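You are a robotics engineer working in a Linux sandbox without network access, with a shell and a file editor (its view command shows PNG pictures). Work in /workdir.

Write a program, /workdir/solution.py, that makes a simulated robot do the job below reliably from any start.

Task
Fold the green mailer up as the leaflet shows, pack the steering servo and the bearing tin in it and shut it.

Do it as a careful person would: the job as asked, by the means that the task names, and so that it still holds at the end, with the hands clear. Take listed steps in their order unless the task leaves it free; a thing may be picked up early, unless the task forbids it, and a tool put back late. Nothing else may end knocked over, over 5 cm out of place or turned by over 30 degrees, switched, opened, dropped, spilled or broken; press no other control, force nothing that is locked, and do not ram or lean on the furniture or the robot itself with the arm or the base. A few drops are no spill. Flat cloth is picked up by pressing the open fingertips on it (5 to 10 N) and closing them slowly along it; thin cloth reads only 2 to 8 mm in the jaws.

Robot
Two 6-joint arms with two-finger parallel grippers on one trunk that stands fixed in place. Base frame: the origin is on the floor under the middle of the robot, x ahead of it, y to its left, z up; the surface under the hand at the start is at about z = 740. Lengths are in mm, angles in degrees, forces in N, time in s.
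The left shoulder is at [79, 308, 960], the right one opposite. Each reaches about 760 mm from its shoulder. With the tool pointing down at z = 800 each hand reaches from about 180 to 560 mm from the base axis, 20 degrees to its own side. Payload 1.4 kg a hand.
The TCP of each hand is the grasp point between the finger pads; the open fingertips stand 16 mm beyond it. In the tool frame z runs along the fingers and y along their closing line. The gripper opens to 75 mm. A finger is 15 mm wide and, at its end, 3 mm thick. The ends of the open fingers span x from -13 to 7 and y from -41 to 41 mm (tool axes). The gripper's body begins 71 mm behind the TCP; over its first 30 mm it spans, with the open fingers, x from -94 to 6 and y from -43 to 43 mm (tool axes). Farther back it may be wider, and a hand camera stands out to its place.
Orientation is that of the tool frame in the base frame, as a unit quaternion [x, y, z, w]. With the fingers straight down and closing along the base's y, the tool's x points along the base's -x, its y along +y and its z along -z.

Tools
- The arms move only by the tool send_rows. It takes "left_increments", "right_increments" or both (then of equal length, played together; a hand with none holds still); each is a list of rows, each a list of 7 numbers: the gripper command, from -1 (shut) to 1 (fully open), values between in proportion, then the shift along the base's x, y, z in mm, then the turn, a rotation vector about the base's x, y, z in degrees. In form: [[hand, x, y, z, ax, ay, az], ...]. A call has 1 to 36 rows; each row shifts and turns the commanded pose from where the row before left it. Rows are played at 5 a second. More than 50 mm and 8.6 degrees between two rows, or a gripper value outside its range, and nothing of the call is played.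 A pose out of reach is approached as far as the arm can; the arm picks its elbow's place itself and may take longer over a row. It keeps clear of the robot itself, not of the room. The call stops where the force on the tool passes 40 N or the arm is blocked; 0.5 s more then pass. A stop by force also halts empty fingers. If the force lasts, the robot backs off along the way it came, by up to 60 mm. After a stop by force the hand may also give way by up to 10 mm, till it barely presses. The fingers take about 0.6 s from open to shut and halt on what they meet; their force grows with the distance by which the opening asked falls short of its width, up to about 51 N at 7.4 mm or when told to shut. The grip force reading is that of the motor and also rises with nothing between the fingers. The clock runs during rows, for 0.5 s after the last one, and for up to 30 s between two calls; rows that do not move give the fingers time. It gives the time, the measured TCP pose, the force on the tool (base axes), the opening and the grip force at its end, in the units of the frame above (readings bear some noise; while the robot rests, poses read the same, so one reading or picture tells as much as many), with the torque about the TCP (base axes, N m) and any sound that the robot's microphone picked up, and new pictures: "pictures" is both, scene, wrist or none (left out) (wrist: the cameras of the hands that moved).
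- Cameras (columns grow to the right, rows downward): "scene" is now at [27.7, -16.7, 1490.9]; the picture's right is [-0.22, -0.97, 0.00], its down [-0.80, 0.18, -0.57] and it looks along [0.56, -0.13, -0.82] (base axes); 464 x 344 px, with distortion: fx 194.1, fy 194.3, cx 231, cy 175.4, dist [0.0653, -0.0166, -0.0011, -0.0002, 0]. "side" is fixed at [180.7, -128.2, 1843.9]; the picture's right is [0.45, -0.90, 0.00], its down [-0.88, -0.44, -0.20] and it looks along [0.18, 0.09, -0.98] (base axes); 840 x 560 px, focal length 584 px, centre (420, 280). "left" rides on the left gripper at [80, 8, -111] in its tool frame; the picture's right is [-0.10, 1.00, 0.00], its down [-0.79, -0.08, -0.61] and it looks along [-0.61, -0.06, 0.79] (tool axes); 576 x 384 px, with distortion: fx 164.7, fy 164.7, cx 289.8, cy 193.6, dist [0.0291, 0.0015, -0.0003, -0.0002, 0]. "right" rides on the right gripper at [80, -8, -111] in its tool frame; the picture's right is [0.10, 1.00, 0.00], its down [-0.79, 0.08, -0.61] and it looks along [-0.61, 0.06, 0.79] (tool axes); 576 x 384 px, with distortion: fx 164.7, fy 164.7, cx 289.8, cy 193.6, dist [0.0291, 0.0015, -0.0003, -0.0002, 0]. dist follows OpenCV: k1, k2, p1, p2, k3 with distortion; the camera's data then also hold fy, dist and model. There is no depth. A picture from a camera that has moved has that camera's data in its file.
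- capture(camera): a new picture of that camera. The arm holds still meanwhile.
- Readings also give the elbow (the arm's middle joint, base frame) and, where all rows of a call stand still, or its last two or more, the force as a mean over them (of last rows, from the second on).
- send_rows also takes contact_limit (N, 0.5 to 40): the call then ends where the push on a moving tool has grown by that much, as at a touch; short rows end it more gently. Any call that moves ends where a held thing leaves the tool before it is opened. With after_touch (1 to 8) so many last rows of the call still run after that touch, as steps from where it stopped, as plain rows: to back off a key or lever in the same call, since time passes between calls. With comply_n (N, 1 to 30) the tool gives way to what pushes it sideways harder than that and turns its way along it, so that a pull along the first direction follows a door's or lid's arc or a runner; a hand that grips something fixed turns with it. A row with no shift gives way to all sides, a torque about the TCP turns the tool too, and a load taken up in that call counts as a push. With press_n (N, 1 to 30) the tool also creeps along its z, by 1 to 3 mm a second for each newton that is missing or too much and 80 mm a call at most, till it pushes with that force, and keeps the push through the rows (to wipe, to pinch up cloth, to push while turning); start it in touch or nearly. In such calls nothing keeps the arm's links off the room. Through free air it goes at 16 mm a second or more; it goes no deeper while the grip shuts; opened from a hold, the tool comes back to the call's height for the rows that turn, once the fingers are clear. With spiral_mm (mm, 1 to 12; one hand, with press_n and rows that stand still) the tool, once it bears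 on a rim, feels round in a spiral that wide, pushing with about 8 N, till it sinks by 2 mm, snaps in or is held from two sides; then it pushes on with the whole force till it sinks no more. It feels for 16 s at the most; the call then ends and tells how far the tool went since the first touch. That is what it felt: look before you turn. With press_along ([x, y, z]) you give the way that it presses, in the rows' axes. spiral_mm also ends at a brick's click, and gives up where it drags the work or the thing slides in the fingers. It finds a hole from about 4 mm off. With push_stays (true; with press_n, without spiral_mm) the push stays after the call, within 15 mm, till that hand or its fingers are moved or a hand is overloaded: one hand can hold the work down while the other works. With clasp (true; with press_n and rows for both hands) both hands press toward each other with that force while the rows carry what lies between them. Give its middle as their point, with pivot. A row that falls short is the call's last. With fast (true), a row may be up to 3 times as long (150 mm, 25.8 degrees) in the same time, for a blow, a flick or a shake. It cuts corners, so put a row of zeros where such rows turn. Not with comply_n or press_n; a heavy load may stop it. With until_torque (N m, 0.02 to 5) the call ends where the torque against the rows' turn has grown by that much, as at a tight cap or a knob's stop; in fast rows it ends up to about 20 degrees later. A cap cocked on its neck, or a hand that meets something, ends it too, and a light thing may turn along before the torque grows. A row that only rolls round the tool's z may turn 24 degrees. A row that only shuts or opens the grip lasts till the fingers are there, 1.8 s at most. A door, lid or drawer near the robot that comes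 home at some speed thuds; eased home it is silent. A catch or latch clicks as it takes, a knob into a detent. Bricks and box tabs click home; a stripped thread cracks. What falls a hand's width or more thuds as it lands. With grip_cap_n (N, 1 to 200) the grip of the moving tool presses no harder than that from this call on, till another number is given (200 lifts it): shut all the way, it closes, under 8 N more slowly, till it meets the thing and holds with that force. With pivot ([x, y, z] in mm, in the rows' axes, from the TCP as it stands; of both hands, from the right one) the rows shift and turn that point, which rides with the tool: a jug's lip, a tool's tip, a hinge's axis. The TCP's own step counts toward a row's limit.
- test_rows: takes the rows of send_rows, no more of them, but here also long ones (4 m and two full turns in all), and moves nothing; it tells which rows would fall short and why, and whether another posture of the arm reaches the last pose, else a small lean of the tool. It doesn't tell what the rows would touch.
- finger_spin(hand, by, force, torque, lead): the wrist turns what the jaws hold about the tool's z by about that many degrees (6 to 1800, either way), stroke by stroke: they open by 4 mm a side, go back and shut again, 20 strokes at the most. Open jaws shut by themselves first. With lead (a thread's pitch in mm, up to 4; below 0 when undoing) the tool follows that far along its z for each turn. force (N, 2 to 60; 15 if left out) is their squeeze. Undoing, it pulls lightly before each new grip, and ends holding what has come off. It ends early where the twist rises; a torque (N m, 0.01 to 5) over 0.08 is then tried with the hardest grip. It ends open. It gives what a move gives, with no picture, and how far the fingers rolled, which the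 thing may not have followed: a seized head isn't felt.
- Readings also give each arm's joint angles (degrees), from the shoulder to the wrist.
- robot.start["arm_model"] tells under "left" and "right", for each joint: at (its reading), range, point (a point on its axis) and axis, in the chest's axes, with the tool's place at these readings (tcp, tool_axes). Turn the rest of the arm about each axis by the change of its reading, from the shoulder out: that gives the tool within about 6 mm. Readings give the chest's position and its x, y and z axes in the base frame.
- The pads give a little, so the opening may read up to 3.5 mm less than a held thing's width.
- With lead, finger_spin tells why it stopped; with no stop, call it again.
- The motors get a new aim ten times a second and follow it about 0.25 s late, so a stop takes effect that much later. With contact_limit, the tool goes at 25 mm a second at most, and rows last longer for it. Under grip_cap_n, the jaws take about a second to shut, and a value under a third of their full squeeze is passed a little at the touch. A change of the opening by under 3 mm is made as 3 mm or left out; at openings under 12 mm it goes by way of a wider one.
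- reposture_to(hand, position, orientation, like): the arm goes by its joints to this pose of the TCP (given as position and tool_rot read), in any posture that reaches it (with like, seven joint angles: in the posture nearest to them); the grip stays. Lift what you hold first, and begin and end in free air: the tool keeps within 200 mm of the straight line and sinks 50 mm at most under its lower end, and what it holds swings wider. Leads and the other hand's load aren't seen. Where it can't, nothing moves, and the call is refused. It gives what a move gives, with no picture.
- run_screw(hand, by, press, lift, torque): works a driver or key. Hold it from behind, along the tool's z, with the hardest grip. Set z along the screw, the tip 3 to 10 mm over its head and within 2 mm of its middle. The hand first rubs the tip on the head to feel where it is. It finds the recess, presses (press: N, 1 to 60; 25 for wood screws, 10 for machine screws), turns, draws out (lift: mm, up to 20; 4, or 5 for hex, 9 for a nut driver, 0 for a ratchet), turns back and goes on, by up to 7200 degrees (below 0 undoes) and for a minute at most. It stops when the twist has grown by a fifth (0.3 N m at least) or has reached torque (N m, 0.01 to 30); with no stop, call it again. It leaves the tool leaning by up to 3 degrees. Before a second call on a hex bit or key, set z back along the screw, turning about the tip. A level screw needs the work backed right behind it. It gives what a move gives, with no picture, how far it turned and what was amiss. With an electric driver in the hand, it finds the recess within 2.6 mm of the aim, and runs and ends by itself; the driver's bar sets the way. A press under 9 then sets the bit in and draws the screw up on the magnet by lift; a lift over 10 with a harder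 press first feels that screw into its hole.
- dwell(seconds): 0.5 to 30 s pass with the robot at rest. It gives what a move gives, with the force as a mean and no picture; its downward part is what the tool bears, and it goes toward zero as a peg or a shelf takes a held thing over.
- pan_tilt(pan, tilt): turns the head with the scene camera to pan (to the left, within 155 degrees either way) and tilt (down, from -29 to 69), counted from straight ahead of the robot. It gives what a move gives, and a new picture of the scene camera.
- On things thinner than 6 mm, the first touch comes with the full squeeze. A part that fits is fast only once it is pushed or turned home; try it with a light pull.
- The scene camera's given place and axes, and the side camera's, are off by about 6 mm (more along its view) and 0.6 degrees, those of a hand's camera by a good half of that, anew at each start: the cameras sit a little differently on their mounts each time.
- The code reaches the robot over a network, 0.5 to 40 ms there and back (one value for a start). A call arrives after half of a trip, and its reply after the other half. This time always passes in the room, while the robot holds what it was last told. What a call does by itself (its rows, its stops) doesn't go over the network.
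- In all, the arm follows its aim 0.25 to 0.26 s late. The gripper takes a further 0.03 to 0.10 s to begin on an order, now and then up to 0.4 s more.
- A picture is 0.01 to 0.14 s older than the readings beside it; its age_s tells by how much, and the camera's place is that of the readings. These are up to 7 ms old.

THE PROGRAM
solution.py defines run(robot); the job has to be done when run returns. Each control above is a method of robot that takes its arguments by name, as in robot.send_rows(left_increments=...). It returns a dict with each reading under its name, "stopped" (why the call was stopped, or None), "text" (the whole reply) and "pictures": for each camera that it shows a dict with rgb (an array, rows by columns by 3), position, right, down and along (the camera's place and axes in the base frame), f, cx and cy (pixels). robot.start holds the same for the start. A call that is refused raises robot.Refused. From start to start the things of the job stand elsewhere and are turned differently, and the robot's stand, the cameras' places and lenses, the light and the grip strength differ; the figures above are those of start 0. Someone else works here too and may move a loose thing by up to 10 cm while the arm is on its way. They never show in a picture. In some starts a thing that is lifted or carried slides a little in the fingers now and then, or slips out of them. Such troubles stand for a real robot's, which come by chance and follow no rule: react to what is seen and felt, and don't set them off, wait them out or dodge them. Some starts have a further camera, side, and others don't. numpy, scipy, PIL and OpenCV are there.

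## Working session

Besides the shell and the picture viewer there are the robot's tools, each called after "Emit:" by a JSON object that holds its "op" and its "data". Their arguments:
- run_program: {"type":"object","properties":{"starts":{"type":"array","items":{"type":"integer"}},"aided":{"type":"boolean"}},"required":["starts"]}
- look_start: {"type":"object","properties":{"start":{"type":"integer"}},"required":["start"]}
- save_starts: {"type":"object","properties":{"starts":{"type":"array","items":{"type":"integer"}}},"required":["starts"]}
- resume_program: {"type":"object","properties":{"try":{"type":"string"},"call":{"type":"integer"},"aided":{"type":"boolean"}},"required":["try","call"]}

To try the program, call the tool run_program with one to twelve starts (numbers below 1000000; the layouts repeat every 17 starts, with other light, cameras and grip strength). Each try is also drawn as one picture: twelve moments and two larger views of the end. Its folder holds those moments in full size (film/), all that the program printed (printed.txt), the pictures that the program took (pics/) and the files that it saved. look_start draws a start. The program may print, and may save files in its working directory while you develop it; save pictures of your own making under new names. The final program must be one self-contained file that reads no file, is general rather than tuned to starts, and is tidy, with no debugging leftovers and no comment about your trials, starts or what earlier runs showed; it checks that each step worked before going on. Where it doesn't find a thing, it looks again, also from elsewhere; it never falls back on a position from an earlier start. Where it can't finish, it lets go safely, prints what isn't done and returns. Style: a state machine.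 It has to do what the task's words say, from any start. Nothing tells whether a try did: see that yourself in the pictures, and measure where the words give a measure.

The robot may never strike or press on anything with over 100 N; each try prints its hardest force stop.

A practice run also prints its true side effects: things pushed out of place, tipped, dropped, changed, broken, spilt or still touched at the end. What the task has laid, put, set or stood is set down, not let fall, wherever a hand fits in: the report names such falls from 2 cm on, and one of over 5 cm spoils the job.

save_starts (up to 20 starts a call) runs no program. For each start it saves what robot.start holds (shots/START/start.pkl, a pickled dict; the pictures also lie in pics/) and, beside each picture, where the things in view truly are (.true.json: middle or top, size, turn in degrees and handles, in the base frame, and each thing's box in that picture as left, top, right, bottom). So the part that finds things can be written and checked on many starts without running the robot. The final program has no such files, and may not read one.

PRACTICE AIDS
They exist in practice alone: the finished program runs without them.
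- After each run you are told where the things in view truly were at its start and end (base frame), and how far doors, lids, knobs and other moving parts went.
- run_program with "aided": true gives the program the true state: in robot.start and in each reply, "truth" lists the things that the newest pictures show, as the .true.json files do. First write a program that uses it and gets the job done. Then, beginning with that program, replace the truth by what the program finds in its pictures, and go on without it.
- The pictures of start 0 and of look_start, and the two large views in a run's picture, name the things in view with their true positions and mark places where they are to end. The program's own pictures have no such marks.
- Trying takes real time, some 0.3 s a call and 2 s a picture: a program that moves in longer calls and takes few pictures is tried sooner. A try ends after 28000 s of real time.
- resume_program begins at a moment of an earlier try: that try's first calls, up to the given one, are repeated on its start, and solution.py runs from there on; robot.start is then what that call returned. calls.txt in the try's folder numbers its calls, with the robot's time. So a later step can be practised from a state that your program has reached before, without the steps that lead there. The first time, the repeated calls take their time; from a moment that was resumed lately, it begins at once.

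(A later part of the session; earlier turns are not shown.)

```bash
cd /workdir && cat src/e_rig.py src/g_job.py
```

```text
# ------------------------------------------------------------------ moving

class Trouble(Exception):
    """A step went wrong; the hands have to get clear and the scene be looked at anew."""


def load(force, lever=(0, 0, 0)):
    """Force and moment about TIP of a force that the hand exerts at lever from TIP."""
    return np.concatenate([force, np.cross(lever, force)])


class Way(NamedTuple):
    """A waypoint of TIP. What is left out stays as it was; push is the force, or load, that the hand is to exert."""
    tip: object = None
    tool: object = None
    opening: object = None
    push: object = None
    rows: object = None


class Hand(Arm):
    """An arm with what it was last told. Commands lead the aim by the joints' friction and by the push."""

    def __init__(self, hand, start):
        super().__init__(hand, start)
        self.side = 1 if hand == "left" else -1
        self.usual_lead = np.zeros(6)
        self.opening = start[hand + "_gripper_width"]
        self.restart(start)

    def restart(self, reply):
        self.sent = self.read_pose(reply)
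        self.heading, self.lead, self.push = np.zeros(6), np.zeros(6), np.zeros(6)
        self.read(reply)
        self.aim = self.motors.copy()

    def read(self, reply):
        tip, tool = self.read_pose(reply)
        self.motors = self.unchain(tip[None], tool[None])[0][0]
        self.width, self.force = reply[self.hand + "_gripper_width"], vec(*reply[self.hand + "_wrist_force"])

    @property
    def angles(self):
        return self.motors - BACKLASH * self.heading - FLEX * self.torques(self.motors[None], self.push[None])[0]

    def now(self):
        return [part[0] for part in self.pose(self.angles[None])]

    def aimed(self):
        return [part[0] for part in self.pose(self.aim[None])]

    def reaches(self, ways, room=2):
        return self.solve([w.tip for w in ways], [w.tool for w in ways])[1].min() > room

    def trace(self, ways, pace, swing):
        """Joint angles, opening and push for each row of a way through these waypoints."""
        (tip, tool), opening, push, steps = self.aimed(), self.opening, self.push, []
        for way in ways:
            shift = np.zeros(3) if way.tip is None else way.tip - tip
            twist = np.zeros(3) if way.tool is None else to_rotvec(way.tool @ tool.T)
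            widen = 0 if way.opening is None else way.opening - opening
            press = np.zeros(6) if way.push is None else np.pad(way.push, (0, 6 - len(way.push))) - push
            rows = way.rows or int(max(norm(shift) / pace, norm(twist) / swing, abs(widen) / 25, norm(press[:3]) / 5)) + 1
            for share in np.arange(1, rows + 1) / rows:
                steps.append((tip + share * shift, from_rotvec(share * twist) @ tool, opening + share * widen, push + share * press))
            tip, tool, opening, push = steps[-1]
        tips, tools, openings, pushes = map(np.array, zip(*steps))
        q, room = self.solve(tips, tools)
        if room.min() < 0:
            raise Trouble(f"the {self.hand} hand can't reach {tips[room.argmin()].round()}")
        return q, openings, pushes

    def command(self, q, openings, pushes):
        """Rows for send_rows that take the joints along q."""
        leads = []
        for target in q:
            travel = target - self.aim
            self.heading = np.clip(self.heading + travel / 0.2, -1, 1)
            self.lead = self.usual_lead + (self.lead - self.usual_lead) * np.exp(-abs(travel) / 3)
            self.aim = target
            leads.append(self.lead + (DEADBAND + BACKLASH) * self.heading)
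        commanded = np.clip(q + leads + (SOFTNESS + FLEX) * self.torques(q, pushes), self.limits[:, 0] + 0.7, self.limits[:, 1] - 0.7)
        rows = []
        for tip, tool, opening in zip(*self.chain(commanded)[:2], openings):
            shift = tip - self.sent[0] - (tool - self.sent[1]) @ TIP
            rows.append([opening / 37.5 - 1, *shift, *to_rotvec(tool @ self.sent[1].T)])
            self.sent = tip, tool
        self.opening, self.push = openings[-1], pushes[-1]
        return np.array(rows)

    def mend(self):
        """Changes the leads so that each joint makes up what it lacks of its aim."""
        lack = self.aim - self.angles
        lacking = abs(lack) > 0.07
        onward = lacking & (np.sign(lack) * self.heading > 0.9)
        self.usual_lead += 0.15 * lack * (abs(self.heading) > 0.9)
        self.lead += lack * np.where(onward, 1, 0.4 * lacking)
        self.heading = np.where(lacking, np.sign(lack), self.heading)


class Rig:
    """Both hands and the cameras."""

    def __init__(self, robot):
        self.robot = robot
        self.hands = {name: Hand(name, robot.start) for name in HANDS}

    def take(self, reply):
        for hand in self.hands.values():
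            hand.read(reply)
        short = [value for key, value in reply.items() if "out of reach" in key]
        if reply["stopped"] or short:
            for hand in self.hands.values():
                hand.restart(reply)
            raise Trouble(reply["stopped"] or short[0])

    def move(self, paths, pace=30, swing=7, **options):
        """Takes each hand of paths through its waypoints, at so many millimetres and degrees a row."""
        traces = {hand: hand.trace(ways, pace, swing) for hand, ways in paths.items()}
        count = max(len(q) for q, _, _ in traces.values())
        rows = np.array([hand.command(*[np.concatenate([part, part[[-1] * (count - len(part))]]) for part in trace])
                         for hand, trace in traces.items()])
        splits = np.maximum(norm(rows[..., 1:4], axis=2) / 49, norm(rows[..., 4:], axis=2) / 8.4).max(0).astype(int) + 1
        rows[..., 1:] /= splits[:, None]
        rows = np.repeat(rows, splits, 1)
        for first in range(0, rows.shape[1], 36):
            parts = {hand.hand + "_increments": part[first:first + 36].tolist() for hand, part in zip(traces, rows)}
            self.take(self.robot.send_rows(**parts, **options))

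    def settle(self, hands, within=1.5):
        """Brings hands that are in free air right onto their aims."""
        self.move({hand: [Way(rows=1)] for hand in hands})
        for _ in range(4):
            off = [hand for hand in hands if norm(hand.now()[0] - hand.aimed()[0]) > within]
            if not off:
                return
            for hand in off:
                hand.mend()
            self.move({hand: [Way(rows=2)] for hand in off})

    def wait(self, seconds):
        self.take(self.robot.dwell(seconds=seconds))

    def look(self, hand):
        view = View(self.robot.capture(camera=hand.hand)["pictures"][hand.hand])
        view.position, view.axes = [part[0] for part in hand.camera(hand.angles[None])]
        return view

    def survey(self):
        return View(self.robot.capture(camera="scene")["pictures"]["scene"])


def calibrate(hands, sightings, mailer):
    """Fits the arms' errors and the blank's place to sightings: hand, joint angles, view and covariance.

    Each sighting's camera was fitted to the blank as it lies in mailer. Gives the blank and the typical miss."""
    size = len(ERRORS_EXPECTED)
    slack = np.diag(vec(0.5, 0.5, 0.5, 0.1, 0.1, 0.1) ** 2)
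    groups = []
    for hand in hands:
        own = [s for s in sightings if s[0] is hand]
        if own:
            groups.append((hand, np.array([s[1] for s in own]), mailer.to_own([s[2].position for s in own]),
                           mailer.axes.T @ np.array([s[2].axes for s in own]),
                           np.array([np.linalg.inv(np.linalg.cholesky(s[3] + slack)) for s in own])))

    def moved(x):
        return Mailer(mailer.origin + x[-4:-1] * vec(10, 10, 1), mailer.yaw + 1.5 * x[-1])

    def misses(x):
        blank, parts = moved(x), []
        for i, (hand, q, positions, axes, whiten) in enumerate(groups):
            hand.errors = ERRORS_EXPECTED + ERRORS_SPREAD * x[i * size:(i + 1) * size]
            position, rot = hand.camera(q)
            miss = np.hstack([blank.to_world(positions) - position, to_rotvec(blank.axes @ axes @ rot.transpose(0, 2, 1))])
            parts.append((whiten @ miss[..., None]).ravel())
        return np.concatenate(parts + [x])

    x = least_squares(misses, np.zeros(len(groups) * size + 4), method="lm", xtol=1e-4).x
    return moved(x), np.sqrt(np.mean(misses(x)[:-len(x)] ** 2))


# ------------------------------------------------------------------ the job

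TABLE = 740.0

# Where a hand looks at the blank from: ahead of, outward of and above its middle; the fingers'
# slope ahead and inward; the camera's bearing from the robot's side outward.
LOOKOUTS = [(-40, 60, 150, 0, 0, 30), (-20, -30, 80, 0.1, 0.3, 70), (-60, 120, 80, 0.1, 0.8, 90),
            (0, 130, 90, 0, 0.9, 0), (-70, 100, 100, 0.1, -0.3, -20), (-70, 0, 80, 0.8, 0.1, 30),
            (10, 40, 120, 0.3, -0.2, 110), (20, 120, 150, 0.6, 0.5, 120), (-30, 70, 70, 0.2, 0.2, 50)]


def posture(side, ahead, inward, bearing):
    """Tool axes for the left (side 1) or right (side -1) hand."""
    return frame([ahead, -side * inward, -1], turn(EZ, -side * bearing) @ -EX)


class Job:
    def __init__(self, robot):
        self.rig = Rig(robot)
        self.left, self.right = self.rig.hands.values()
        self.mailer = None

    def park(self, *hands):
        paths = {}
        for hand in hands:
            tip, _ = hand.aimed()
            home = vec(240, 420 * hand.side, TABLE + 210)
            paths[hand] = [Way(vec(*tip[:2], max(tip[2], TABLE + 80))), Way(home, posture(hand.side, 0, 0, 0))]
        self.rig.move(paths, pace=45)

    def learn_arms(self):
        rig = self.rig
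        self.park(self.left, self.right)
        scene = rig.survey()
        blank, score = find_blank(scene, TABLE)
        self.mailer, sightings = blank, []
        for hand in (self.left, self.right):
            count = 0
            for ahead, out, up, *lean in LOOKOUTS:
                spot = vec(np.clip(blank.origin[0], 330, 450) + ahead, blank.origin[1] + hand.side * out, TABLE + up)
                way = Way(spot, posture(hand.side, *lean), 75)
                if not hand.reaches([way], 10):
                    continue
                rig.move({hand: [way, Way(rows=2)]}, pace=45)
                view = rig.look(hand)
                view.position = blank.to_world(self.mailer.to_own(view.position))
                view.axes = blank.axes @ self.mailer.axes.T @ view.axes
                covariance = place_camera(blank, view, (28, 20, 14, 10, 6, 4, 3, 3))
                if covariance is not None:
                    sightings.append((hand, hand.angles, view, covariance))
                    count += 1
                    if count == 2:
                        self.mailer, _ = calibrate((self.left, self.right), sightings, blank)
            self.park(hand)
        self.mailer, miss = calibrate((self.left, self.right), sightings, blank)
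        print(len(sightings), miss, self.mailer.origin, self.mailer.yaw, self.left.errors, self.right.errors)
```

```bash
cd /workdir && cat dev/lib1.py dev/harness.py dev/mk.py dev/x20.py
```

```text
DRY=False; EXPECT={}
def expect(w,m): EXPECT[id(w)]=(w,m); return w
def lean(self, hand, ahead, inward, bearing):
    return turn(EZ, self.mailer.yaw + 90) @ posture(hand.side, np.tan(np.radians(ahead)), np.tan(np.radians(inward)), bearing)
def press_down(self, spots, force, opening=0):
    rig = self.rig
    rig.move({h: [eased(h,vec(*h.aimed()[0][:2],max(h.aimed()[0][2],p[2]+85)),h.aimed()[1]),eased(h,p + 85 * EZ, tool)._replace(opening=opening)] for h, (p, tool) in spots.items()}, pace=45)
    rig.move({h: [Way(p + 8 * EZ, tool, rows=5), Way(rows=1)] for h, (p, tool) in spots.items()})
    rig.settle(list(spots), 2.5)
    rig.move({h: [Way(p, rows=2), Way(push=-force * EZ), Way(rows=1)] for h, (p, tool) in spots.items()})
def lift_off(self, *hands, height=80):
    self.rig.move({h: [Way(push=np.zeros(3), rows=4), Way(h.aimed()[0] + 10 * EZ, rows=2), Way(h.aimed()[0] + height * EZ)] for h in hands})
def drag(self, spots, goal, force=9):
    m = self.mailer
    press_down(self, spots, force)
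    rows = int(max(norm(goal.origin - m.origin) / 10, abs(goal.yaw - m.yaw) / 4)) + 2
    poses = [Mailer(m.origin + s * (goal.origin - m.origin), m.yaw + s * (goal.yaw - m.yaw)) for s in np.linspace(0, 1, rows)]
    paths = {}
    for h, (p, tool) in spots.items():
        line = [pose.to_world(m.to_own(p)) for pose in poses]
        paths[h] = [Way(b, push=force * (0.55 * unit(b - a) - EZ), rows=1) for a, b in zip(line, line[1:])]
        paths[h].insert(0, Way(push=paths[h][0].push, rows=2))
    self.rig.move(paths)
    lift_off(self, *spots)
    self.mailer = Mailer(goal.origin, goal.yaw, m.angles)
def refit(self, hands, creases=(), tag=''):
    views=[self.rig.look(h) for h in hands]
    old=self.mailer; self.mailer=m=track(old,views,creases); t=self.rig.robot.true_mailer()
    print('  fit',tag,'moved',fmt(m.origin-old.origin),'%.1f'%(m.yaw-old.yaw),'err',fmt(m.origin-t.origin),'%.1f'%(m.yaw-t.yaw),' '.join('%s %.0f>%.1f(%.1f)'%(c,old.angles[c],m.angles[c],t.angles[c]) for c in creases))
def on(self, panel, x, y, z=0, **angles):
    rot, shift = self.mailer.copy(**angles).placements()[panel]
    return rot @ vec(x, y, z) + shift
def cheat(job):
    tap=job.rig.robot; tap.capture(camera='scene'); t=tap.true_mailer(); job.mailer=Mailer(t.origin+vec(-7,4,.4),t.yaw,t.angles)
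def finger(tool,d,opening):
    "shift from the trailing finger's pad to TIP"
    return tool[:,1]*np.sign(tool[:,1]@d)*opening/2
def crease_of(m,name):
    rot,shift=m.placements()[PANELS[name][0]]; return rot@vec(*PANELS[name][1],CARD/2)+shift, rot@PANELS[name][2]
LENGTH=dict(front=175,back=175,lid=158,tuck=149,outer=109,top=102,inner=102,front_ear=54,back_ear=54,wing=94)
def resist(name,a):
    return LENGTH[name.rstrip('RL')]*1.3*np.radians(.45*a+4)
def stand_off(tool,n):
    return 6*abs(tool[:,0]@n)+3*abs(tool[:,1]@n)
def arc(job,crease,panel,x,y,tool,angles,gain=1,gap=0):
    m=job.mailer; P,axis=crease_of(m,crease); ws=[]
    for a in angles:
        rot,shift=m.copy(**{crease:a}).placements()[panel]; c=rot@vec(x,y,0)+shift; n=rot[:,2]
        t=tool(a) if callable(tool) else tool
        r=np.cross(c-P,n)@axis; tip=c-n*(stand_off(t,n)+gap); tip[2]=max(tip[2],TABLE+1+stand_off(t,EZ))
        ws.append(expect(Way(tip,t,push=gain*n*resist(crease,a)/r,rows=1),m.copy(**{crease:a})))
    return ws
def rep(job,t,*hands):
    tap=job.rig.robot; m=job.mailer; out=''
    for h in hands:
        tap.capture(camera=h.hand); tip,tool=h.now()
        out+=' %s%s e%s r%s F%s w%.0f'%(h.hand[0].upper(),fmt(m.to_own(tip)),fmt((tip-h.aimed()[0])@m.axes),fmt(to_rotvec(tool@h.aimed()[1].T)@m.axes),fmt(h.force@m.axes),h.width)
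    if not hands: tap.capture(camera='scene')
    print(tap.n,t,out,'|',tap.ang())
def eased(h,tip,tool):
    out=unit((tip-h.points[0])*vec(1,1,0))
    for a in range(0,45,4):
        t=turn(np.cross(out,EZ),a)@tool
        if h.reaches([Way(tip,t)],7): return Way(tip,t)
    return Way(tip,tool)
def goto(job,h,tip,tool,opening,high=100,back=40):
    p0,t0=h.aimed(); q=tip-back*tool[:,2]; z=max(TABLE+high,q[2])
    job.rig.move({h:[eased(h,vec(*p0[:2],max(z,p0[2])),t0),eased(h,vec(*q[:2],z),tool)._replace(opening=opening),Way(q,tool),Way(tip,rows=4),Way(rows=1)]},pace=40); job.rig.settle([h])
# ---- dev harness
import pickle,base64,zlib,traceback,time as _time
np.set_printoptions(precision=1,suppress=True,linewidth=170)
def fmt(v): return '('+','.join('%.0f'%x for x in v)+')'
def short(n): return ''.join({'right':'R','left':'L','wall':'','lid':'lid','flap':''}.get(w,w) for w in n[13:].split())
class Tap:
    def __init__(s,robot):
        s.r=robot; s.start=robot.start; s.Refused=robot.Refused; s.n=0; s.log=[]; s.truth={}; s.tag=''; s.eat(robot.start,'start')
    def eat(s,r,name):
        for x in r.get('truth') or []: s.truth[x['name']]=x
        for p in r.get('pictures',{}).values(): pass
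        s.log.append(dict(n=s.n,tag=s.tag,name=name,r=r))
    def __getattr__(s,name):
        if name.startswith('__'): raise AttributeError(name)
        def f(**k):
            r=getattr(s.r,name)(**k); s.n+=1; s.eat(r,name); [print('   sound',s.n,k,v) for k,v in r.items() if k!='text' and ('sound' in k or 'hear' in k or 'click' in k+str(v)[:200])]; return r
        return f
    def ang(s):
        m=s.truth.get('green mailer')
        last=s.__dict__.setdefault('last',{}); ch={n:t['now'] for n,t in s.truth.items() if 'now' in t and abs(t['now']-last.get(n,0))>1.5}; last.update(ch)
        return ' '.join('%s=%.0f'%(short(n),v) for n,v in ch.items())+(' M%s %.0f t%.0f'%(fmt(m['centre']),m['yaw'],m['tilt']) if m else '')
    def true_mailer(s):
        m=s.truth['green mailer']; o=Mailer([*m['centre'][:2],740],m['yaw'])
        for n,t in s.truth.items():
            if 'now' in t:
                w=n[13:].replace('wall top','top').replace(' wall','').replace('lid wing','wing').replace(' flap','').split()
                k='_'.join(w[1:])+w[0][0].upper() if w[0] in('left','right') else w[0]
                o.angles[k]=t['now']
        return o
def checkpoint(job,name):
    tap=job.rig.robot; job.rig.robot=None
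    pickle.dump(pickle.dumps((tap.n,tap.truth,job)),open('ck_%03d_%s.pkl'%(tap.n,name),'wb')); job.rig.robot=tap
class _U(pickle.Unpickler):
    def find_class(s,mod,name): return globals()[name] if name in('Job','Rig','Hand','Mailer','View','Way','Thing') else super().find_class(mod,name)
def show(job,tag='',cams=(),hands=None):
    tap=job.rig.robot; tap.tag=tag; m=job.mailer; out=''
    for c in cams: tap.capture(camera=c)
    for h in hands or job.rig.hands.values():
        tip=h.now()[0]
        if m.to_own(tip)[2]<190 and norm(m.to_own(tip)[:2])<300: out+=' %s%s e%s F%s w%.0f'%(h.hand[0].upper(),fmt(m.to_own(tip)),fmt((tip-h.aimed()[0])@m.axes),fmt(h.force@m.axes),h.width)
    print(tap.n,tag,out,'|',tap.ang() if cams else '')
def run(robot):
    import io,sys,types
    tap=Tap(robot)
    try:
        mod=types.ModuleType('sol'); sys.modules['sol']=mod
        for c in (Job,Rig,Hand,Mailer,View,Way)+((Thing,) if 'Thing' in globals() else ()): c.__module__='sol'; setattr(mod,c.__name__,c)
        if RES:
            tap.n,tap.truth,job=_U(io.BytesIO(zlib.decompress(base64.b64decode(RES)))).load(); job.rig.robot=tap; tap.log[0]['n']=tap.n
        if RES:
            for h in job.rig.hands.values(): h.push=np.pad(h.push,(0,6-len(h.push)))
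        else: job=Job(tap)
        experiment(job)
    except Exception: traceback.print_exc(file=sys.stdout)
    finally: pickle.dump(tap.log,open('log.pkl','wb'))
"""mk.py exp.py [run checkpoint-call]: builds solution.py from src + harness + experiment"""
import sys,glob,pickle,base64,zlib
pre='RES=None\n'
if len(sys.argv)>2:
    f=glob.glob('/workdir/runs/%s*/ck_%03d_*'%(sys.argv[2].zfill(3),int(sys.argv[3])))[0]; print(f)
    pre='RES=%r\n'%base64.b64encode(zlib.compress(pickle.load(open(f,'rb'))))
src=''.join(open(f).read() for f in sorted(glob.glob('/workdir/src/*.py')) if 'z_run' not in f)
open('/workdir/solution.py','w').write(src+pre+open('/workdir/dev/harness.py').read()+open('/workdir/dev/lib1.py').read()+open('/workdir/dev/steps.py').read()+open('/workdir/dev/'+sys.argv[1]).read())
def experiment(job):
    L,R=job.left,job.right
    side_wall(job,R,L); job.park(L,R); cheat(job); checkpoint(job,'rollR')
    side_wall(job,L,R); job.park(L,R); cheat(job); checkpoint(job,'rollL')
    fold_wing(job,R,L); job.park(L,R); cheat(job); checkpoint(job,'wingR')
    fold_wing(job,L,R); job.park(L,R); cheat(job); checkpoint(job,'wingL')
    shut(job,R,L); job.park(L,R); cheat(job); checkpoint(job,'shut')
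```

```bash
cd /workdir && cat dev/steps.py
```

```text
def roles(job):
    "hand on the lid's side, hand on the front wall's side"
    return (job.left,job.right) if job.mailer.axes[1,1]>0 else (job.right,job.left)
def tilt(h,ahead,inward,bearing): return posture(h.side,np.tan(np.radians(ahead)),np.tan(np.radians(inward)),bearing)
def stick(h,lean,azimuth,roll=0):
    way=turn(EZ,h.side*azimuth)@vec(0,-h.side,0); z=way*np.sin(np.radians(lean))-EZ*np.cos(np.radians(lean))
    return turn(z,h.side*roll)@frame(z,np.cross(way,EZ)*h.side)
def lay_out(job,goal):
    L,R=job.left,job.right
    for k in range(7):
        m=job.mailer; dy=wrap(goal.yaw-m.yaw); d=goal.origin-m.origin
        if abs(dy)<5 and norm(d[:2])<15: break
        dy=np.clip(dy*1.25,-45,45); g=Mailer(m.origin+d*1.2*vec(1,1,0),m.yaw+dy,m.angles)
        spots={h:(m.origin+turn(EZ,-dy/2)@vec(0,h.side*100,3),posture(h.side,0,.45,75)) for h in(L,R)}
        drag(job,spots,g,12); rep(job,'drag'); cheat(job)
        if DRY: job.mailer=Mailer(m.origin+d*vec(1,1,0),m.yaw+dy/1.25)
def pinch_up(job,h,top=40,d=5,H=15,D=22,P=5):
    rig=job.rig; m=job.mailer; X=-35*np.sign(m.axes[0,0]); axis=-m.axes[:,0]
    def pose(a,gap=0):
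        A=m.to_world([X,-54+np.interp(a,[12,25],[d,2]),2.5]); B=on(job,'front',X,-113-gap,0,front=a); z=np.cross(axis,unit(B-A)); z*=-np.sign(z[2])
        return (A+B)/2,frame(z,X*m.axes[:,0]),(A-B)/2
    p,tool,la=pose(0,6); w=59+d+6
    goto(job,h,p+8*EZ,tool,w,high=40,back=20)
    rig.move({h:[Way(p,rows=2),Way(push=load(-7*EZ,.3*la)),Way(rows=1)]})
    p,tool,la=pose(0)
    rig.move({h:[Way(p,tool,w-12,rows=4),Way(rows=2),Way(push=load(-D*EZ,.8*la)+load(P*m.axes[:,1]),rows=4)]},grip_cap_n=5); w0=h.width
    ws=[Way(opening=45,rows=1),Way(rows=3)]
    for a in np.arange(2,top+1,4):
        p,tool,la=pose(a); f=np.interp(a,[0,17,25,35],[0,6,5,2.5]); n=turn(axis,a)@EZ
        ws.append(Way(p,tool,push=load(-(D+f)*EZ,la)+load(f*n+P*m.axes[:,1],-la),rows=1))
    rig.move({h:ws},grip_cap_n=H); rep(job,'pinched from %.1f'%w0,h)
    rig.move({h:[Way(opening=72,push=np.zeros(3),rows=4),Way(p+60*EZ)]},grip_cap_n=200); m.angles['front']=.5*(top-8); rep(job,'off',h)
def fold_front(job):
    rig=job.rig; A,B=roles(job); m=job.mailer; X=40*np.sign(m.axes[0,0])
    press_down(job,{A:(m.to_world([0,40,3]),tilt(A,10,35,30))},15)
    tool=tilt(B,0,40,0)
    goto(job,B,m.to_world([X,-125,6]),tool,0,high=100)
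    rig.move({B:[Way(m.to_world([X,-98,4]),rows=4),Way(rows=1)]}); rep(job,'under',B)
    for As in (np.arange(15,91,5),np.arange(95,149,4.1)):
        rig.move({B:arc(job,'front','front',X,-100,tool,As)+[Way(rows=2)]}); m.angles['front']=As[-1]; rep(job,'a%.0f'%As[-1],B)
    rig.wait(20); rep(job,'held',B)
    rig.move({B:arc(job,'front','front',X,-100,tool,np.arange(140,59,-8),gain=0)+[Way(m.to_world([X,-110,90]))]}); m.angles['front']=87; rep(job,'off',B)
    lift_off(job,A)
def grip_front(job,h,x,depth=18,ahead=0,cap=25):
    rig=job.rig; m=job.mailer; rot,_=m.placements()['front']
    along=m.axes[:,0]*np.sign(m.axes[:,0]@(m.origin-vec(79,308*h.side,0)))
    tool=frame(-EZ*np.cos(np.radians(ahead))+along*np.sin(np.radians(ahead)),-along)
    p=on(job,'front',x,-113+depth,1.5)
    goto(job,h,p-(depth+12)*tool[:,2],tool,40,back=25)
    rig.move({h:[Way(p,rows=4),Way(opening=0,rows=2),Way(rows=4)]},grip_cap_n=cap); rep(job,'grip',h)
    return p,tool
def crack_back(job,top=72):
    rig=job.rig; A,B=roles(job); m=job.mailer; sg=np.sign(m.axes[0,0])
    press_down(job,{A:(m.to_world([0,88,3]),stick(A,48,8))},18)
    p,t0=grip_front(job,B,-24*sg,depth=26,cap=200); P,axis=crease_of(m,'back')
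    def way(a,f):
        q=P+turn(-axis,a)@(p-P); return Way(q,turn(-axis,.42*a)@t0,push=f*unit(np.cross(-axis,q-P)),rows=1)
    rig.move({B:[way(a,np.interp(a,[0,16,28],[0,3.5,1.2])) for a in np.arange(2,41,2.5)]+[Way(rows=2)]}); rep(job,'lifted',B,A)
    rig.wait(5)
    rig.move({B:[way(a,0) for a in np.linspace(36,20,5)]+[Way(opening=30,rows=3)]}); q,t=B.aimed()
    tool=stick(A,55,25); hold=m.to_world([15*sg,22,3]); th=tilt(B,5,15,0)
    rig.move({B:[eased(B,q+45*EZ-15*m.axes[:,1],t)],A:[Way(push=np.zeros(3),rows=4),Way(m.to_world([0,110,70])),Way(m.to_world([-15*sg,285,70]),tool)]}); rep(job,'free',B)
    rig.move({B:[Way(hold+100*EZ,th,0),Way(hold+30*EZ),Way(hold,rows=6),Way(push=-15*EZ),Way(rows=1)],A:[Way(m.to_world([-15*sg,290,10]))]}); m.angles['back']=10; rep(job,'pressed',B,A)
    rig.settle([A]); rig.move({A:[Way(m.to_world([-15*sg,285,5])),Way(m.to_world([10*sg,238,5]),rows=5),Way(rows=1)]}); rep(job,'under',A)
    tl=lambda a: stick(A,np.interp(a,[25,70],[55,55]),np.interp(a,[25,70],[25,15]))
    rig.move({A:arc(job,'back','tuck',10*sg,232,tl,np.arange(9,top+1,3))+[Way(rows=2)]}); rep(job,'raised',A)
    rig.wait(10)
    rig.move({A:arc(job,'back','tuck',10*sg,232,tl,np.arange(top-5,26,-5),gain=0)+[Way(m.to_world([-15*sg,280,100]))]}); m.angles['back']=38; rep(job,'off',A)
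    lift_off(job,B,height=100); job.park(B)
def turn_box(job,h,goal,x):
    rig=job.rig; m=job.mailer
    p,t=grip_front(job,h,x,ahead=8); own=m.to_own(p); n=int(max(abs(wrap(goal.yaw-m.yaw))/4,norm(goal.origin-m.origin)/12))+2
    ws=[]
    for s in np.linspace(0,1,n)[1:]:
        k=Mailer(m.origin+s*(goal.origin-m.origin)*vec(1,1,0),m.yaw+s*wrap(goal.yaw-m.yaw),m.angles); ws.append(expect(Way(k.to_world(own),k.axes@m.axes.T@t,rows=1),k))
    rig.move({h:ws+[Way(rows=2)]}); job.mailer=k; rep(job,'turned',h)
    q,t=h.aimed(); rig.move({h:[Way(opening=25,rows=3),Way(q-45*t[:,2])]},grip_cap_n=200)
def fold_back(job,A,B,top=150):
    rig=job.rig; m=job.mailer; a0=m.angles['back']
    press_down(job,{B:(m.to_world([-B.side*112,-25,3]),stick(B,50,5))},21)
    def ways(As,gain=1,gap=0):
        ws=[]
        for a in As:
            w=arc(job,'back','lid',-A.side*np.interp(a,[65,100],[100,50]),172,stick(A,60,np.interp(a,[40,90],[5,-3]),np.interp(a,[80,140],[-10,-45])),[a],gain,gap)[0]
            down=-m.copy(back=a).placements()['back'][0][:,1]
            ws.append(expect(w._replace(push=w.push+.5*norm(w.push)*down),m.copy(back=a)))
        return ws
    ws=ways([a0-10],0,4)
    rig.move({A:[Way(vec(330,300*A.side,880),ws[0].tool,0),Way(ws[0].tip+vec(0,60*A.side,15)),Way(ws[0].tip,rows=4)]}); rep(job,'under',A)
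    for As in (np.arange(a0-6,71,4),np.linspace(74,110,10),np.linspace(114,top,10)):
        rig.move({A:ways(As)+[Way(rows=2)]}); m.angles['back']=As[-1]; rep(job,'a%.0f'%As[-1],A)
    rig.wait(20); rep(job,'held',A)
    ws=ways(np.arange(top-6,69,-6),0)
    rig.move({A:ws+[Way(ws[-1].tip+vec(0,70*A.side,10))]}); m.angles['back']=85; rep(job,'off',A)
    lift_off(job,B,height=50)
def slant(job,h,out,back,roll):
    z=unit([h.side*np.tan(np.radians(out)),np.tan(np.radians(back)),-1]); x=turn(EZ,-h.side*roll)@-EY
    return job.mailer.axes@frame(z,x-(x@z)/(1-z[2])*(z-EZ))
def sd(h): return 'L' if h.side>0 else 'R'
def hold_base(job,B,force=15,x=20):
    press_down(job,{B:(job.mailer.to_world([-B.side*x,10,3]),slant(job,B,35,12,88))},force)
def fold_ear(job,A,wall,top=138):
    rig=job.rig; m=job.mailer; name=wall+'_ear'+sd(A); s=-A.side; e=1 if wall=='back' else -1
    tl=lambda a: slant(job,A,np.interp(a,[30,90],[28,36]),np.interp(a,[20,90,135],[-20,5,17] if e>0 else [22,0,-12]),-78)
    ways=lambda As,gain=1,gap=0: arc(job,name,name,s*125,e*72,tl,As,gain,gap)
    w=ways([0],0,9)[0]
    return ways,w,name
def ears(job,A,B,top=138):
    rig=job.rig; m=job.mailer; s=-A.side
    hold_base(job,B)
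    for wall,e in(('back',1),('front',-1)):
        ways,w,name=fold_ear(job,A,wall)
        out=m.axes[:,0]*s*45
        if wall=='back': goto(job,A,w.tip+out,w.tool,0,high=60,back=10)
        else: rig.move({A:[Way(w.tip+out+10*EZ,w.tool),Way(w.tip+out)]})
        rig.move({A:[Way(w.tip,rows=4),Way(rows=1)]}); rep(job,'at',A)
        for As in(np.arange(0,91,6),np.linspace(96,top,8)):
            rig.move({A:ways(As)+[Way(rows=2)]}); m.angles[name]=As[-1]; rep(job,name+'%.0f'%As[-1],A)
        rig.wait(12)
        ws=ways(np.arange(top-8,59,-10),0)
        rig.move({A:ws+[Way(ws[-1].tip+out*1.3+10*EZ)]}); m.angles[name]=78; rep(job,'off',A)
    back_off(job,B,120)
def crack_side(job,A,B,top=47):
    rig=job.rig; m=job.mailer; s=-A.side; name='outer'+sd(A)
    press_down(job,{A:(m.to_world([s*128,-10,3]),slant(job,A,46,35,-15))},19)
    t0=slant(job,B,30,5,90); p=on(job,'front',-s*42,-113+20,1.5,front=86); P,axis=crease_of(m,name)
    goto(job,B,p-36*t0[:,2],t0,40,back=25)
    rig.move({B:[Way(p,rows=4),Way(opening=0,rows=2),Way(rows=4)]}); rep(job,'grip',B)
    def way(a,f):
        q=P+turn(-axis,a)@(p-P); return expect(Way(q,turn(-axis,.8*a)@t0,push=f*unit(np.cross(-axis,q-P)),rows=1),Tipped(m,name,a))
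    rig.move({B:[way(a,np.interp(a,[0,16,28],[0,2.5,1])) for a in np.arange(2,top+1,2.5)]+[Way(rows=2)]}); rep(job,'lifted',B,A)
    rig.wait(10)
    rig.move({B:[way(a,0) for a in np.linspace(top-4,20,5)]})
    rig.move({A:[Way(push=np.zeros(3),rows=4),Way(m.to_world([s*160,-25,45]),rows=3),Way(m.to_world([s*240,-25,110]))]})
    rig.move({B:[way(a,0) for a in np.linspace(16,0,5)]+[Way(p+5*m.axes[:,1],rows=2),Way(opening=30,rows=3)]}); q,t=B.aimed()
    rig.move({B:[Way(q-45*t[:,2])]}); m.angles[name]=14; rep(job,'free',B,A)
def right_back(job,A):
    rig=job.rig; m=job.mailer; s=-A.side; tool=slant(job,A,55,-5,-10); name='wing'+sd(A); a0=m.angles['back']
    ways=lambda As,gain=1,gap=0: arc(job,'back',name,s*103,168,tool,As,gain,gap)
    w=ways([min(a0,72)-4],0,3)[0]; out=s*m.axes[:,0]*55
    rig.move({A:[Way(w.tip+out+vec(-40,0,30),tool,0),Way(w.tip+out),Way(w.tip,rows=4)]+ways(np.arange(72,101,4),.3)+[Way(rows=2)]}); rep(job,'pushed',A)
    ws=ways(np.arange(96,71,-4),0); rig.move({A:ws+[Way(ws[-1].tip+out)]}); m.angles['back']=84; rep(job,'off',A)
def roll_side(job,A,B,first=False):
    rig=job.rig; m=job.mailer; s=-A.side; o,t,i=[k+sd(A) for k in('outer','top','inner')]; out=s*m.axes[:,0]
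    hold_base(job,B,10,30)
    if first: right_back(job,A)
    def way(a,gain=1):
        k=m.copy(**{o:min(a,91),t:np.clip(a-91,0,90),i:max(a-181,0)}); rot,shift=k.placements()[i]; n=rot[:,2]; c=rot@vec(s*197,-8,0)+shift
        tool=slant(job,A,np.interp(a,[30,90,165,200,240],[50,42,38,15,0]),np.interp(a,[25,70],[8,30]),np.interp(a,[90,200],[-10,0]))
        y=tool[:,1]*np.sign(tool[:,1]@out); pad=c-n*(6*abs(tool[:,0]@n)+max(0,-3*y@n)); pad[2]=max(pad[2]-np.interp(a,[215,240,255],[0,4,0]),TABLE+6+stand_off(tool,EZ))
        wide=np.interp(a,[45,95],[0,72]); room=(92.2+np.interp(a,[180,215,245,270],[14,8,6,0])-s*m.to_own(pad)[0])/(y@out)
        w=wide if a<150 else np.clip(room,0,72)
        f=np.interp(a,[10,90,112,125,180,200,215,240],[.3,1,3.5,1.8,2.5,4,2.5,0])
        return expect(Way(pad+y*w/2,tool,w,push=gain*f*n*(1 if a<181 else EZ),rows=1),k)
    a0=m.angles[o]; w=way(a0-7)
    goto(job,A,w.tip+45*out,w.tool,0,high=70,back=10); rig.move({A:[Way(w.tip,rows=5),Way(rows=1)]}); rep(job,'under',A)
    for As in(np.linspace(a0-3,90,22),np.linspace(95,135,9),np.linspace(140,165,6),np.linspace(169,200,9),np.linspace(206,240,7),np.linspace(246,270,5)):
        ws=[way(a) for a in As]; rig.move({A:ws+[Way(rows=2)]}); m.angles.update(EXPECT[id(ws[-1])][1].angles); rep(job,'a%.0f'%As[-1],A)
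        if As[-1]==165: back_off(job,B,170)
    rig.move({A:[Way(opening=0,rows=3),Way(rows=3)]}); rep(job,'pinched',A)
    q,tool=A.aimed(); rig.move({A:[Way(q,opening=20,rows=2),Way(q-18*out,opening=70,rows=4)]}); rep(job,'opened',A)
    rig.move({A:[Way(q-18*out+75*EZ-15*m.axes[:,1])]}); rep(job,'off',A)
def back_off(job,h,by):
    p,t=h.aimed(); job.rig.move({h:[Way(push=np.zeros(3),rows=3),Way(p+6*EZ,rows=1),Way(p+6*EZ-by*t[:,2])]})
class Tipped(Mailer):
    def __init__(s,m,name,a): Mailer.__init__(s,m.origin,m.yaw,{**m.angles,name:a}); s.name=name
    def placements(s):
        p=Mailer.placements(s); R0,t0=Mailer(s.origin,s.yaw).placements()[s.name]; R1,t1=p[s.name]; D=R0@R1.T; d=t0-D@t1
        return {k:(D@R,D@t+d) for k,(R,t) in p.items()}
def side_wall(job,A,B,top=47):
    rig=job.rig; m=job.mailer; s=-A.side; o,t,i=[k+sd(A) for k in('outer','top','inner')]; out=s*m.axes[:,0]
    press_down(job,{A:(m.to_world([s*128,-10,3]),slant(job,A,46,35,-15))},19)
    t0=slant(job,B,32,6,90); p=on(job,'front',-s*49,-113+20,1.5); P,axis=crease_of(m,o)
    goto(job,B,p-36*t0[:,2],t0,40,back=25)
    q=on(job,'front',-s*49,-113+20,1.5,front=88)
    rig.move({B:[Way(p,rows=4),Way(q,opening=0,rows=3),Way(rows=3)]}); m.angles['front']=88; p=q; rep(job,'grip',B)
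    def way(a,f):
        q=P+turn(-axis,a)@(p-P); return expect(Way(q,turn(-axis,.8*a)@t0,push=f*unit(np.cross(-axis,q-P)),rows=1),Tipped(m,o,a))
    rig.move({B:[way(a,np.interp(a,[0,16,28],[0,3,2])) for a in np.arange(2,top+1,2.5)]+[Way(rows=2)]}); rep(job,'lifted',B,A)
    rig.wait(6)
    rig.move({B:[way(a,0) for a in np.linspace(top-4,24,5)]})
    rig.move({A:[Way(push=np.zeros(3),rows=4),Way(m.to_world([s*170,-25,45]),rows=3),Way(m.to_world([s*220,-10,110]))]})
    rig.move({B:[way(a,0) for a in np.linspace(20,0,6)]+[Way(push=-8*EZ),Way(rows=1)]}); m.angles[o]=14; rep(job,'down',B)
    if not DRY:
        cheat(job); m=job.mailer; out=s*m.axes[:,0]
    tool=slant(job,A,55,-5,-10); name='wing'+sd(A)
    ways=lambda As,gain=1,gap=0: arc(job,'back',name,s*103,168,tool,As,gain,gap)
    w=ways([min(m.angles['back'],76)-6],0,3)[0]
    rig.move({A:[Way(w.tip+60*out,tool,0),Way(w.tip,rows=4)]+ways(np.arange(72,97,4),.3)+[Way(rows=2)]}); rep(job,'pushed',A)
    ws=ways(np.arange(92,75,-4),0); rig.move({A:ws+[Way(ws[-1].tip+70*out)]}); m.angles['back']=86; rep(job,'off',A)
    def way(a,gain=1):
        k=m.copy(**{o:min(a,91),t:np.clip(a-91,0,90),i:max(a-181,0)}); rot,shift=k.placements()[i]; n=rot[:,2]; c=rot@vec(s*197,-8,0)+shift
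        tool=slant(job,A,np.interp(a,[30,90,165,200,240],[50,42,35,15,0]),np.interp(a,[25,70],[8,30]),np.interp(a,[90,200],[-10,0]))
        y=tool[:,1]*np.sign(tool[:,1]@out); pad=c-n*(6*abs(tool[:,0]@n)+max(0,-3*y@n)); pad[2]=max(pad[2]-np.interp(a,[215,240,255],[0,4,0]),TABLE+6+stand_off(tool,EZ))
        wide=np.interp(a,[45,95],[0,72]); room=(92.2+np.interp(a,[180,215,245,270],[14,8,6,0])-s*m.to_own(pad)[0])/(y@out)
        w=wide if a<150 else np.clip(room,0,72)
        f=np.interp(a,[10,90,112,125,180,200,215,240],[.3,1,3.5,1.8,2.5,4,2.5,0])
        return expect(Way(pad+y*w/2,tool,w,push=gain*f*n*(1 if a<181 else EZ),rows=1),k)
    a0=m.angles[o]; w=way(a0-7)
    rig.move({A:[Way(w.tip+50*out+70*EZ,w.tool),Way(w.tip+45*out+4*EZ),Way(w.tip+38*out,rows=2)]}); rig.move({A:[Way(w.tip,rows=5),Way(rows=1)]}); rep(job,'under',A)
    for As in(np.linspace(a0-3,90,22),np.linspace(95,165,15),np.linspace(169,200,9),np.linspace(206,245,8),np.linspace(250,270,4)):
        ws=[way(a) for a in As]; soft(job,{A:ws+[Way(rows=2)]}); m.angles.update(EXPECT[id(ws[-1])][1].angles); rep(job,'a%.0f'%As[-1],A)
    soft(job,{A:[Way(opening=0,rows=1),Way(rows=4)]}); rep(job,'pinched',A)
    soft(job,{A:[Way(push=-12*EZ),Way(rows=2),Way(push=np.zeros(3))]}); rep(job,'pushed',A)
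    q,tool=A.aimed(); rig.move({A:[Way(q,opening=20,rows=2),Way(q-8*out,opening=50,rows=4)]}); rep(job,'opened',A)
    rig.move({A:[Way(q-5*out+60*EZ-15*m.axes[:,1]),Way(q+110*out+70*EZ-15*m.axes[:,1],slant(job,A,15,15,0))]}); rep(job,'off',A)
    q,t=B.aimed(); rig.move({B:[Way(push=np.zeros(3),rows=2),Way(opening=25,rows=3),Way(q-45*t[:,2])]})
def soft(job,paths,**o):
    try: job.rig.move(paths,**o)
    except Trouble as e:
        print('  soft',str(e)[:70])
        if 'left the tool' not in str(e): raise
        job.rig.move({h:[Way(rows=1)] for h in paths})
def corner(k,name,x,y,tool,gap,widest=60,force=0):
    "one finger on the flap's outer face, the other behind the lid"
    pl=k.placements(); rot,shift=pl[name]; n=rot[:,2]; c=rot@vec(x,y,0)+shift; lr,ls=pl['lid']; ln=lr[:,2]
    yb=-tool[:,1]*np.sign(tool[:,1]@ln); pad=c-n*(6*abs(tool[:,0]@n)+max(0,-3*yb@n))
    w=min(widest,((pad-ls)@ln+gap+6*abs(tool[:,0]@ln))/-(yb@ln))
    return expect(Way(pad+yb*w/2,tool,w,push=force*n,rows=1),k)
def fold_wing(job,A,B,top=151):
    rig=job.rig; m=job.mailer; s=-A.side; name='wing'+sd(A); out=s*m.axes[:,0]
    press_down(job,{B:(m.to_world([0,12,3]),slant(job,B,20,17,90))},15)
    def way(a,gain=1):
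        return corner(m.copy(**{name:a}),name,s*115,174,slant(job,A,58,0,90),np.interp(a,[0,85,110,130],[45,20,10,0]),force=gain*np.interp(a,[0,15,30,110,130],[0,4,2,3,0]))
    w=way(-14,0)
    rig.move({A:[Way(w.tip+70*out+vec(-60,0,30),w.tool,w.opening),Way(w.tip+50*out),Way(w.tip,rows=4),Way(rows=1)]}); rep(job,'at',A)
    for As in(np.arange(-8,41,4),np.arange(46,107,6),np.linspace(111,top,9)):
        soft(job,{A:[way(a) for a in As]+[Way(rows=2)]}); m.angles[name]=As[-1]; rep(job,name+'%.0f'%As[-1],A)
    rig.wait(15)
    ws=[way(a,0) for a in np.arange(top-8,69,-12)]
    soft(job,{A:ws+[Way(ws[-1].tip+70*out+10*EZ)]}); m.angles[name]=90; rep(job,'off',A)
    p,t=B.aimed(); rig.move({B:[Way(push=np.zeros(3),rows=3),Way(p+vec(-25,0,75)),Way(p+vec(-70,150*B.side,110))]})
def shut(job,A,B,fold=124,down=68):
    rig=job.rig; m=job.mailer; s=-A.side; out=s*m.axes[:,0]; X=m.axes[:,0]; t0=slant(job,A,58,0,90); b0=m.angles['lid']
    def held(lid,phi,push=0):
        k=m.copy(lid=lid,tuck=phi); rot,shift=k.placements()['tuck']
        return expect(Way(rot@vec(s*50,249,1.5)+shift,turn(X,k.angles['back']-90+lid+.95*phi)@t0,push=-push*EZ,rows=1),k)
    w=held(b0,0)
    rig.move({A:[Way(w.tip+80*out+vec(-40,0,35),w.tool,40),Way(w.tip-40*w.tool[:,2]),Way(w.tip,rows=4),Way(opening=0,rows=2),Way(rows=3)]}); rep(job,'grip',A)
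    soft(job,{A:[held(b0+np.interp(a,[0,15,40],[0,7,2]),a,np.interp(a,[0,8],[0,4])) for a in np.arange(4,69,4)]+[Way(rows=2)]}); rep(job,'twisted',A)
    rig.wait(6)
    ws=[held(b0,a) for a in(58,48,38)]; w=ws[-1]
    soft(job,{A:ws+[Way(opening=25,rows=2),Way(w.tip-45*w.tool[:,2])]}); m.angles['tuck']=33; rep(job,'off',A)
    def way(lid,a,gain=1,dn=0):
        k=m.copy(lid=lid,tuck=a); w=corner(k,'tuck',s*45,250,turn(X,lid-np.interp(a,[60,120],[0,22]))@t0,np.interp(a,[40,85,110],[25,10,0]),force=gain*np.interp(a,[30,50,95,115],[0,2,3.5,0]))
        return expect(w._replace(push=w.push-dn*EZ),k)
    w=way(b0,15,0)
    rig.move({A:[Way(w.tip+50*out+20*EZ,w.tool,w.opening),Way(w.tip,rows=5),Way(rows=1)]}); rep(job,'at',A)
    for As in(np.arange(20,81,6),np.linspace(85,fold,9)):
        soft(job,{A:[way(b0,a,dn=np.interp(a,[100,fold],[0,4])) for a in As]+[Way(rows=2)]}); m.angles['tuck']=As[-1]; rep(job,'tuck%.0f'%As[-1],A)
    for Bs in(np.linspace(b0+3,36,10),np.linspace(40,down,9)):
        ws=[]
        for b in Bs:
            w=way(b,fold,dn=np.interp(b,[25,50],[6,1])); k=EXPECT[id(w)][1]; ws.append(expect(w._replace(push=w.push+np.interp(b,[3,16,28],[0,2.8,1])*k.placements()['lid'][0][:,2]),k))
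        soft(job,{A:ws+[Way(rows=2)]}); m.angles['lid']=b; rep(job,'lid%.0f'%b,A)
    tb=slant(job,B,50,0,90); ws=arc(job,'lid','lid',-s*35,180,tb,[down-8,down-4,down])
    rig.move({B:[Way(ws[0].tip-60*out+50*EZ,tb,0),Way(ws[0].tip,rows=4)]+ws+[Way(rows=1)]}); rep(job,'on',B)
    p,t=A.aimed(); soft(job,{A:[Way(p-12*t[:,2],opening=A.opening+5,push=np.zeros(3),rows=3),Way(p-50*t[:,2],opening=A.opening+8,rows=5),Way(p-90*t[:,2]+30*EZ)]}); m.angles['tuck']=100; rep(job,'out',A)
    rig.move({B:arc(job,'lid','lid',-s*35,180,tb,np.arange(down+2,91,3),gain=2)+[Way(push=-10*EZ),Way(rows=2)]}); m.angles['lid']=90; rep(job,'pressed',B)
    rig.wait(15); lift_off(job,B); rep(job,'shut',B)
```

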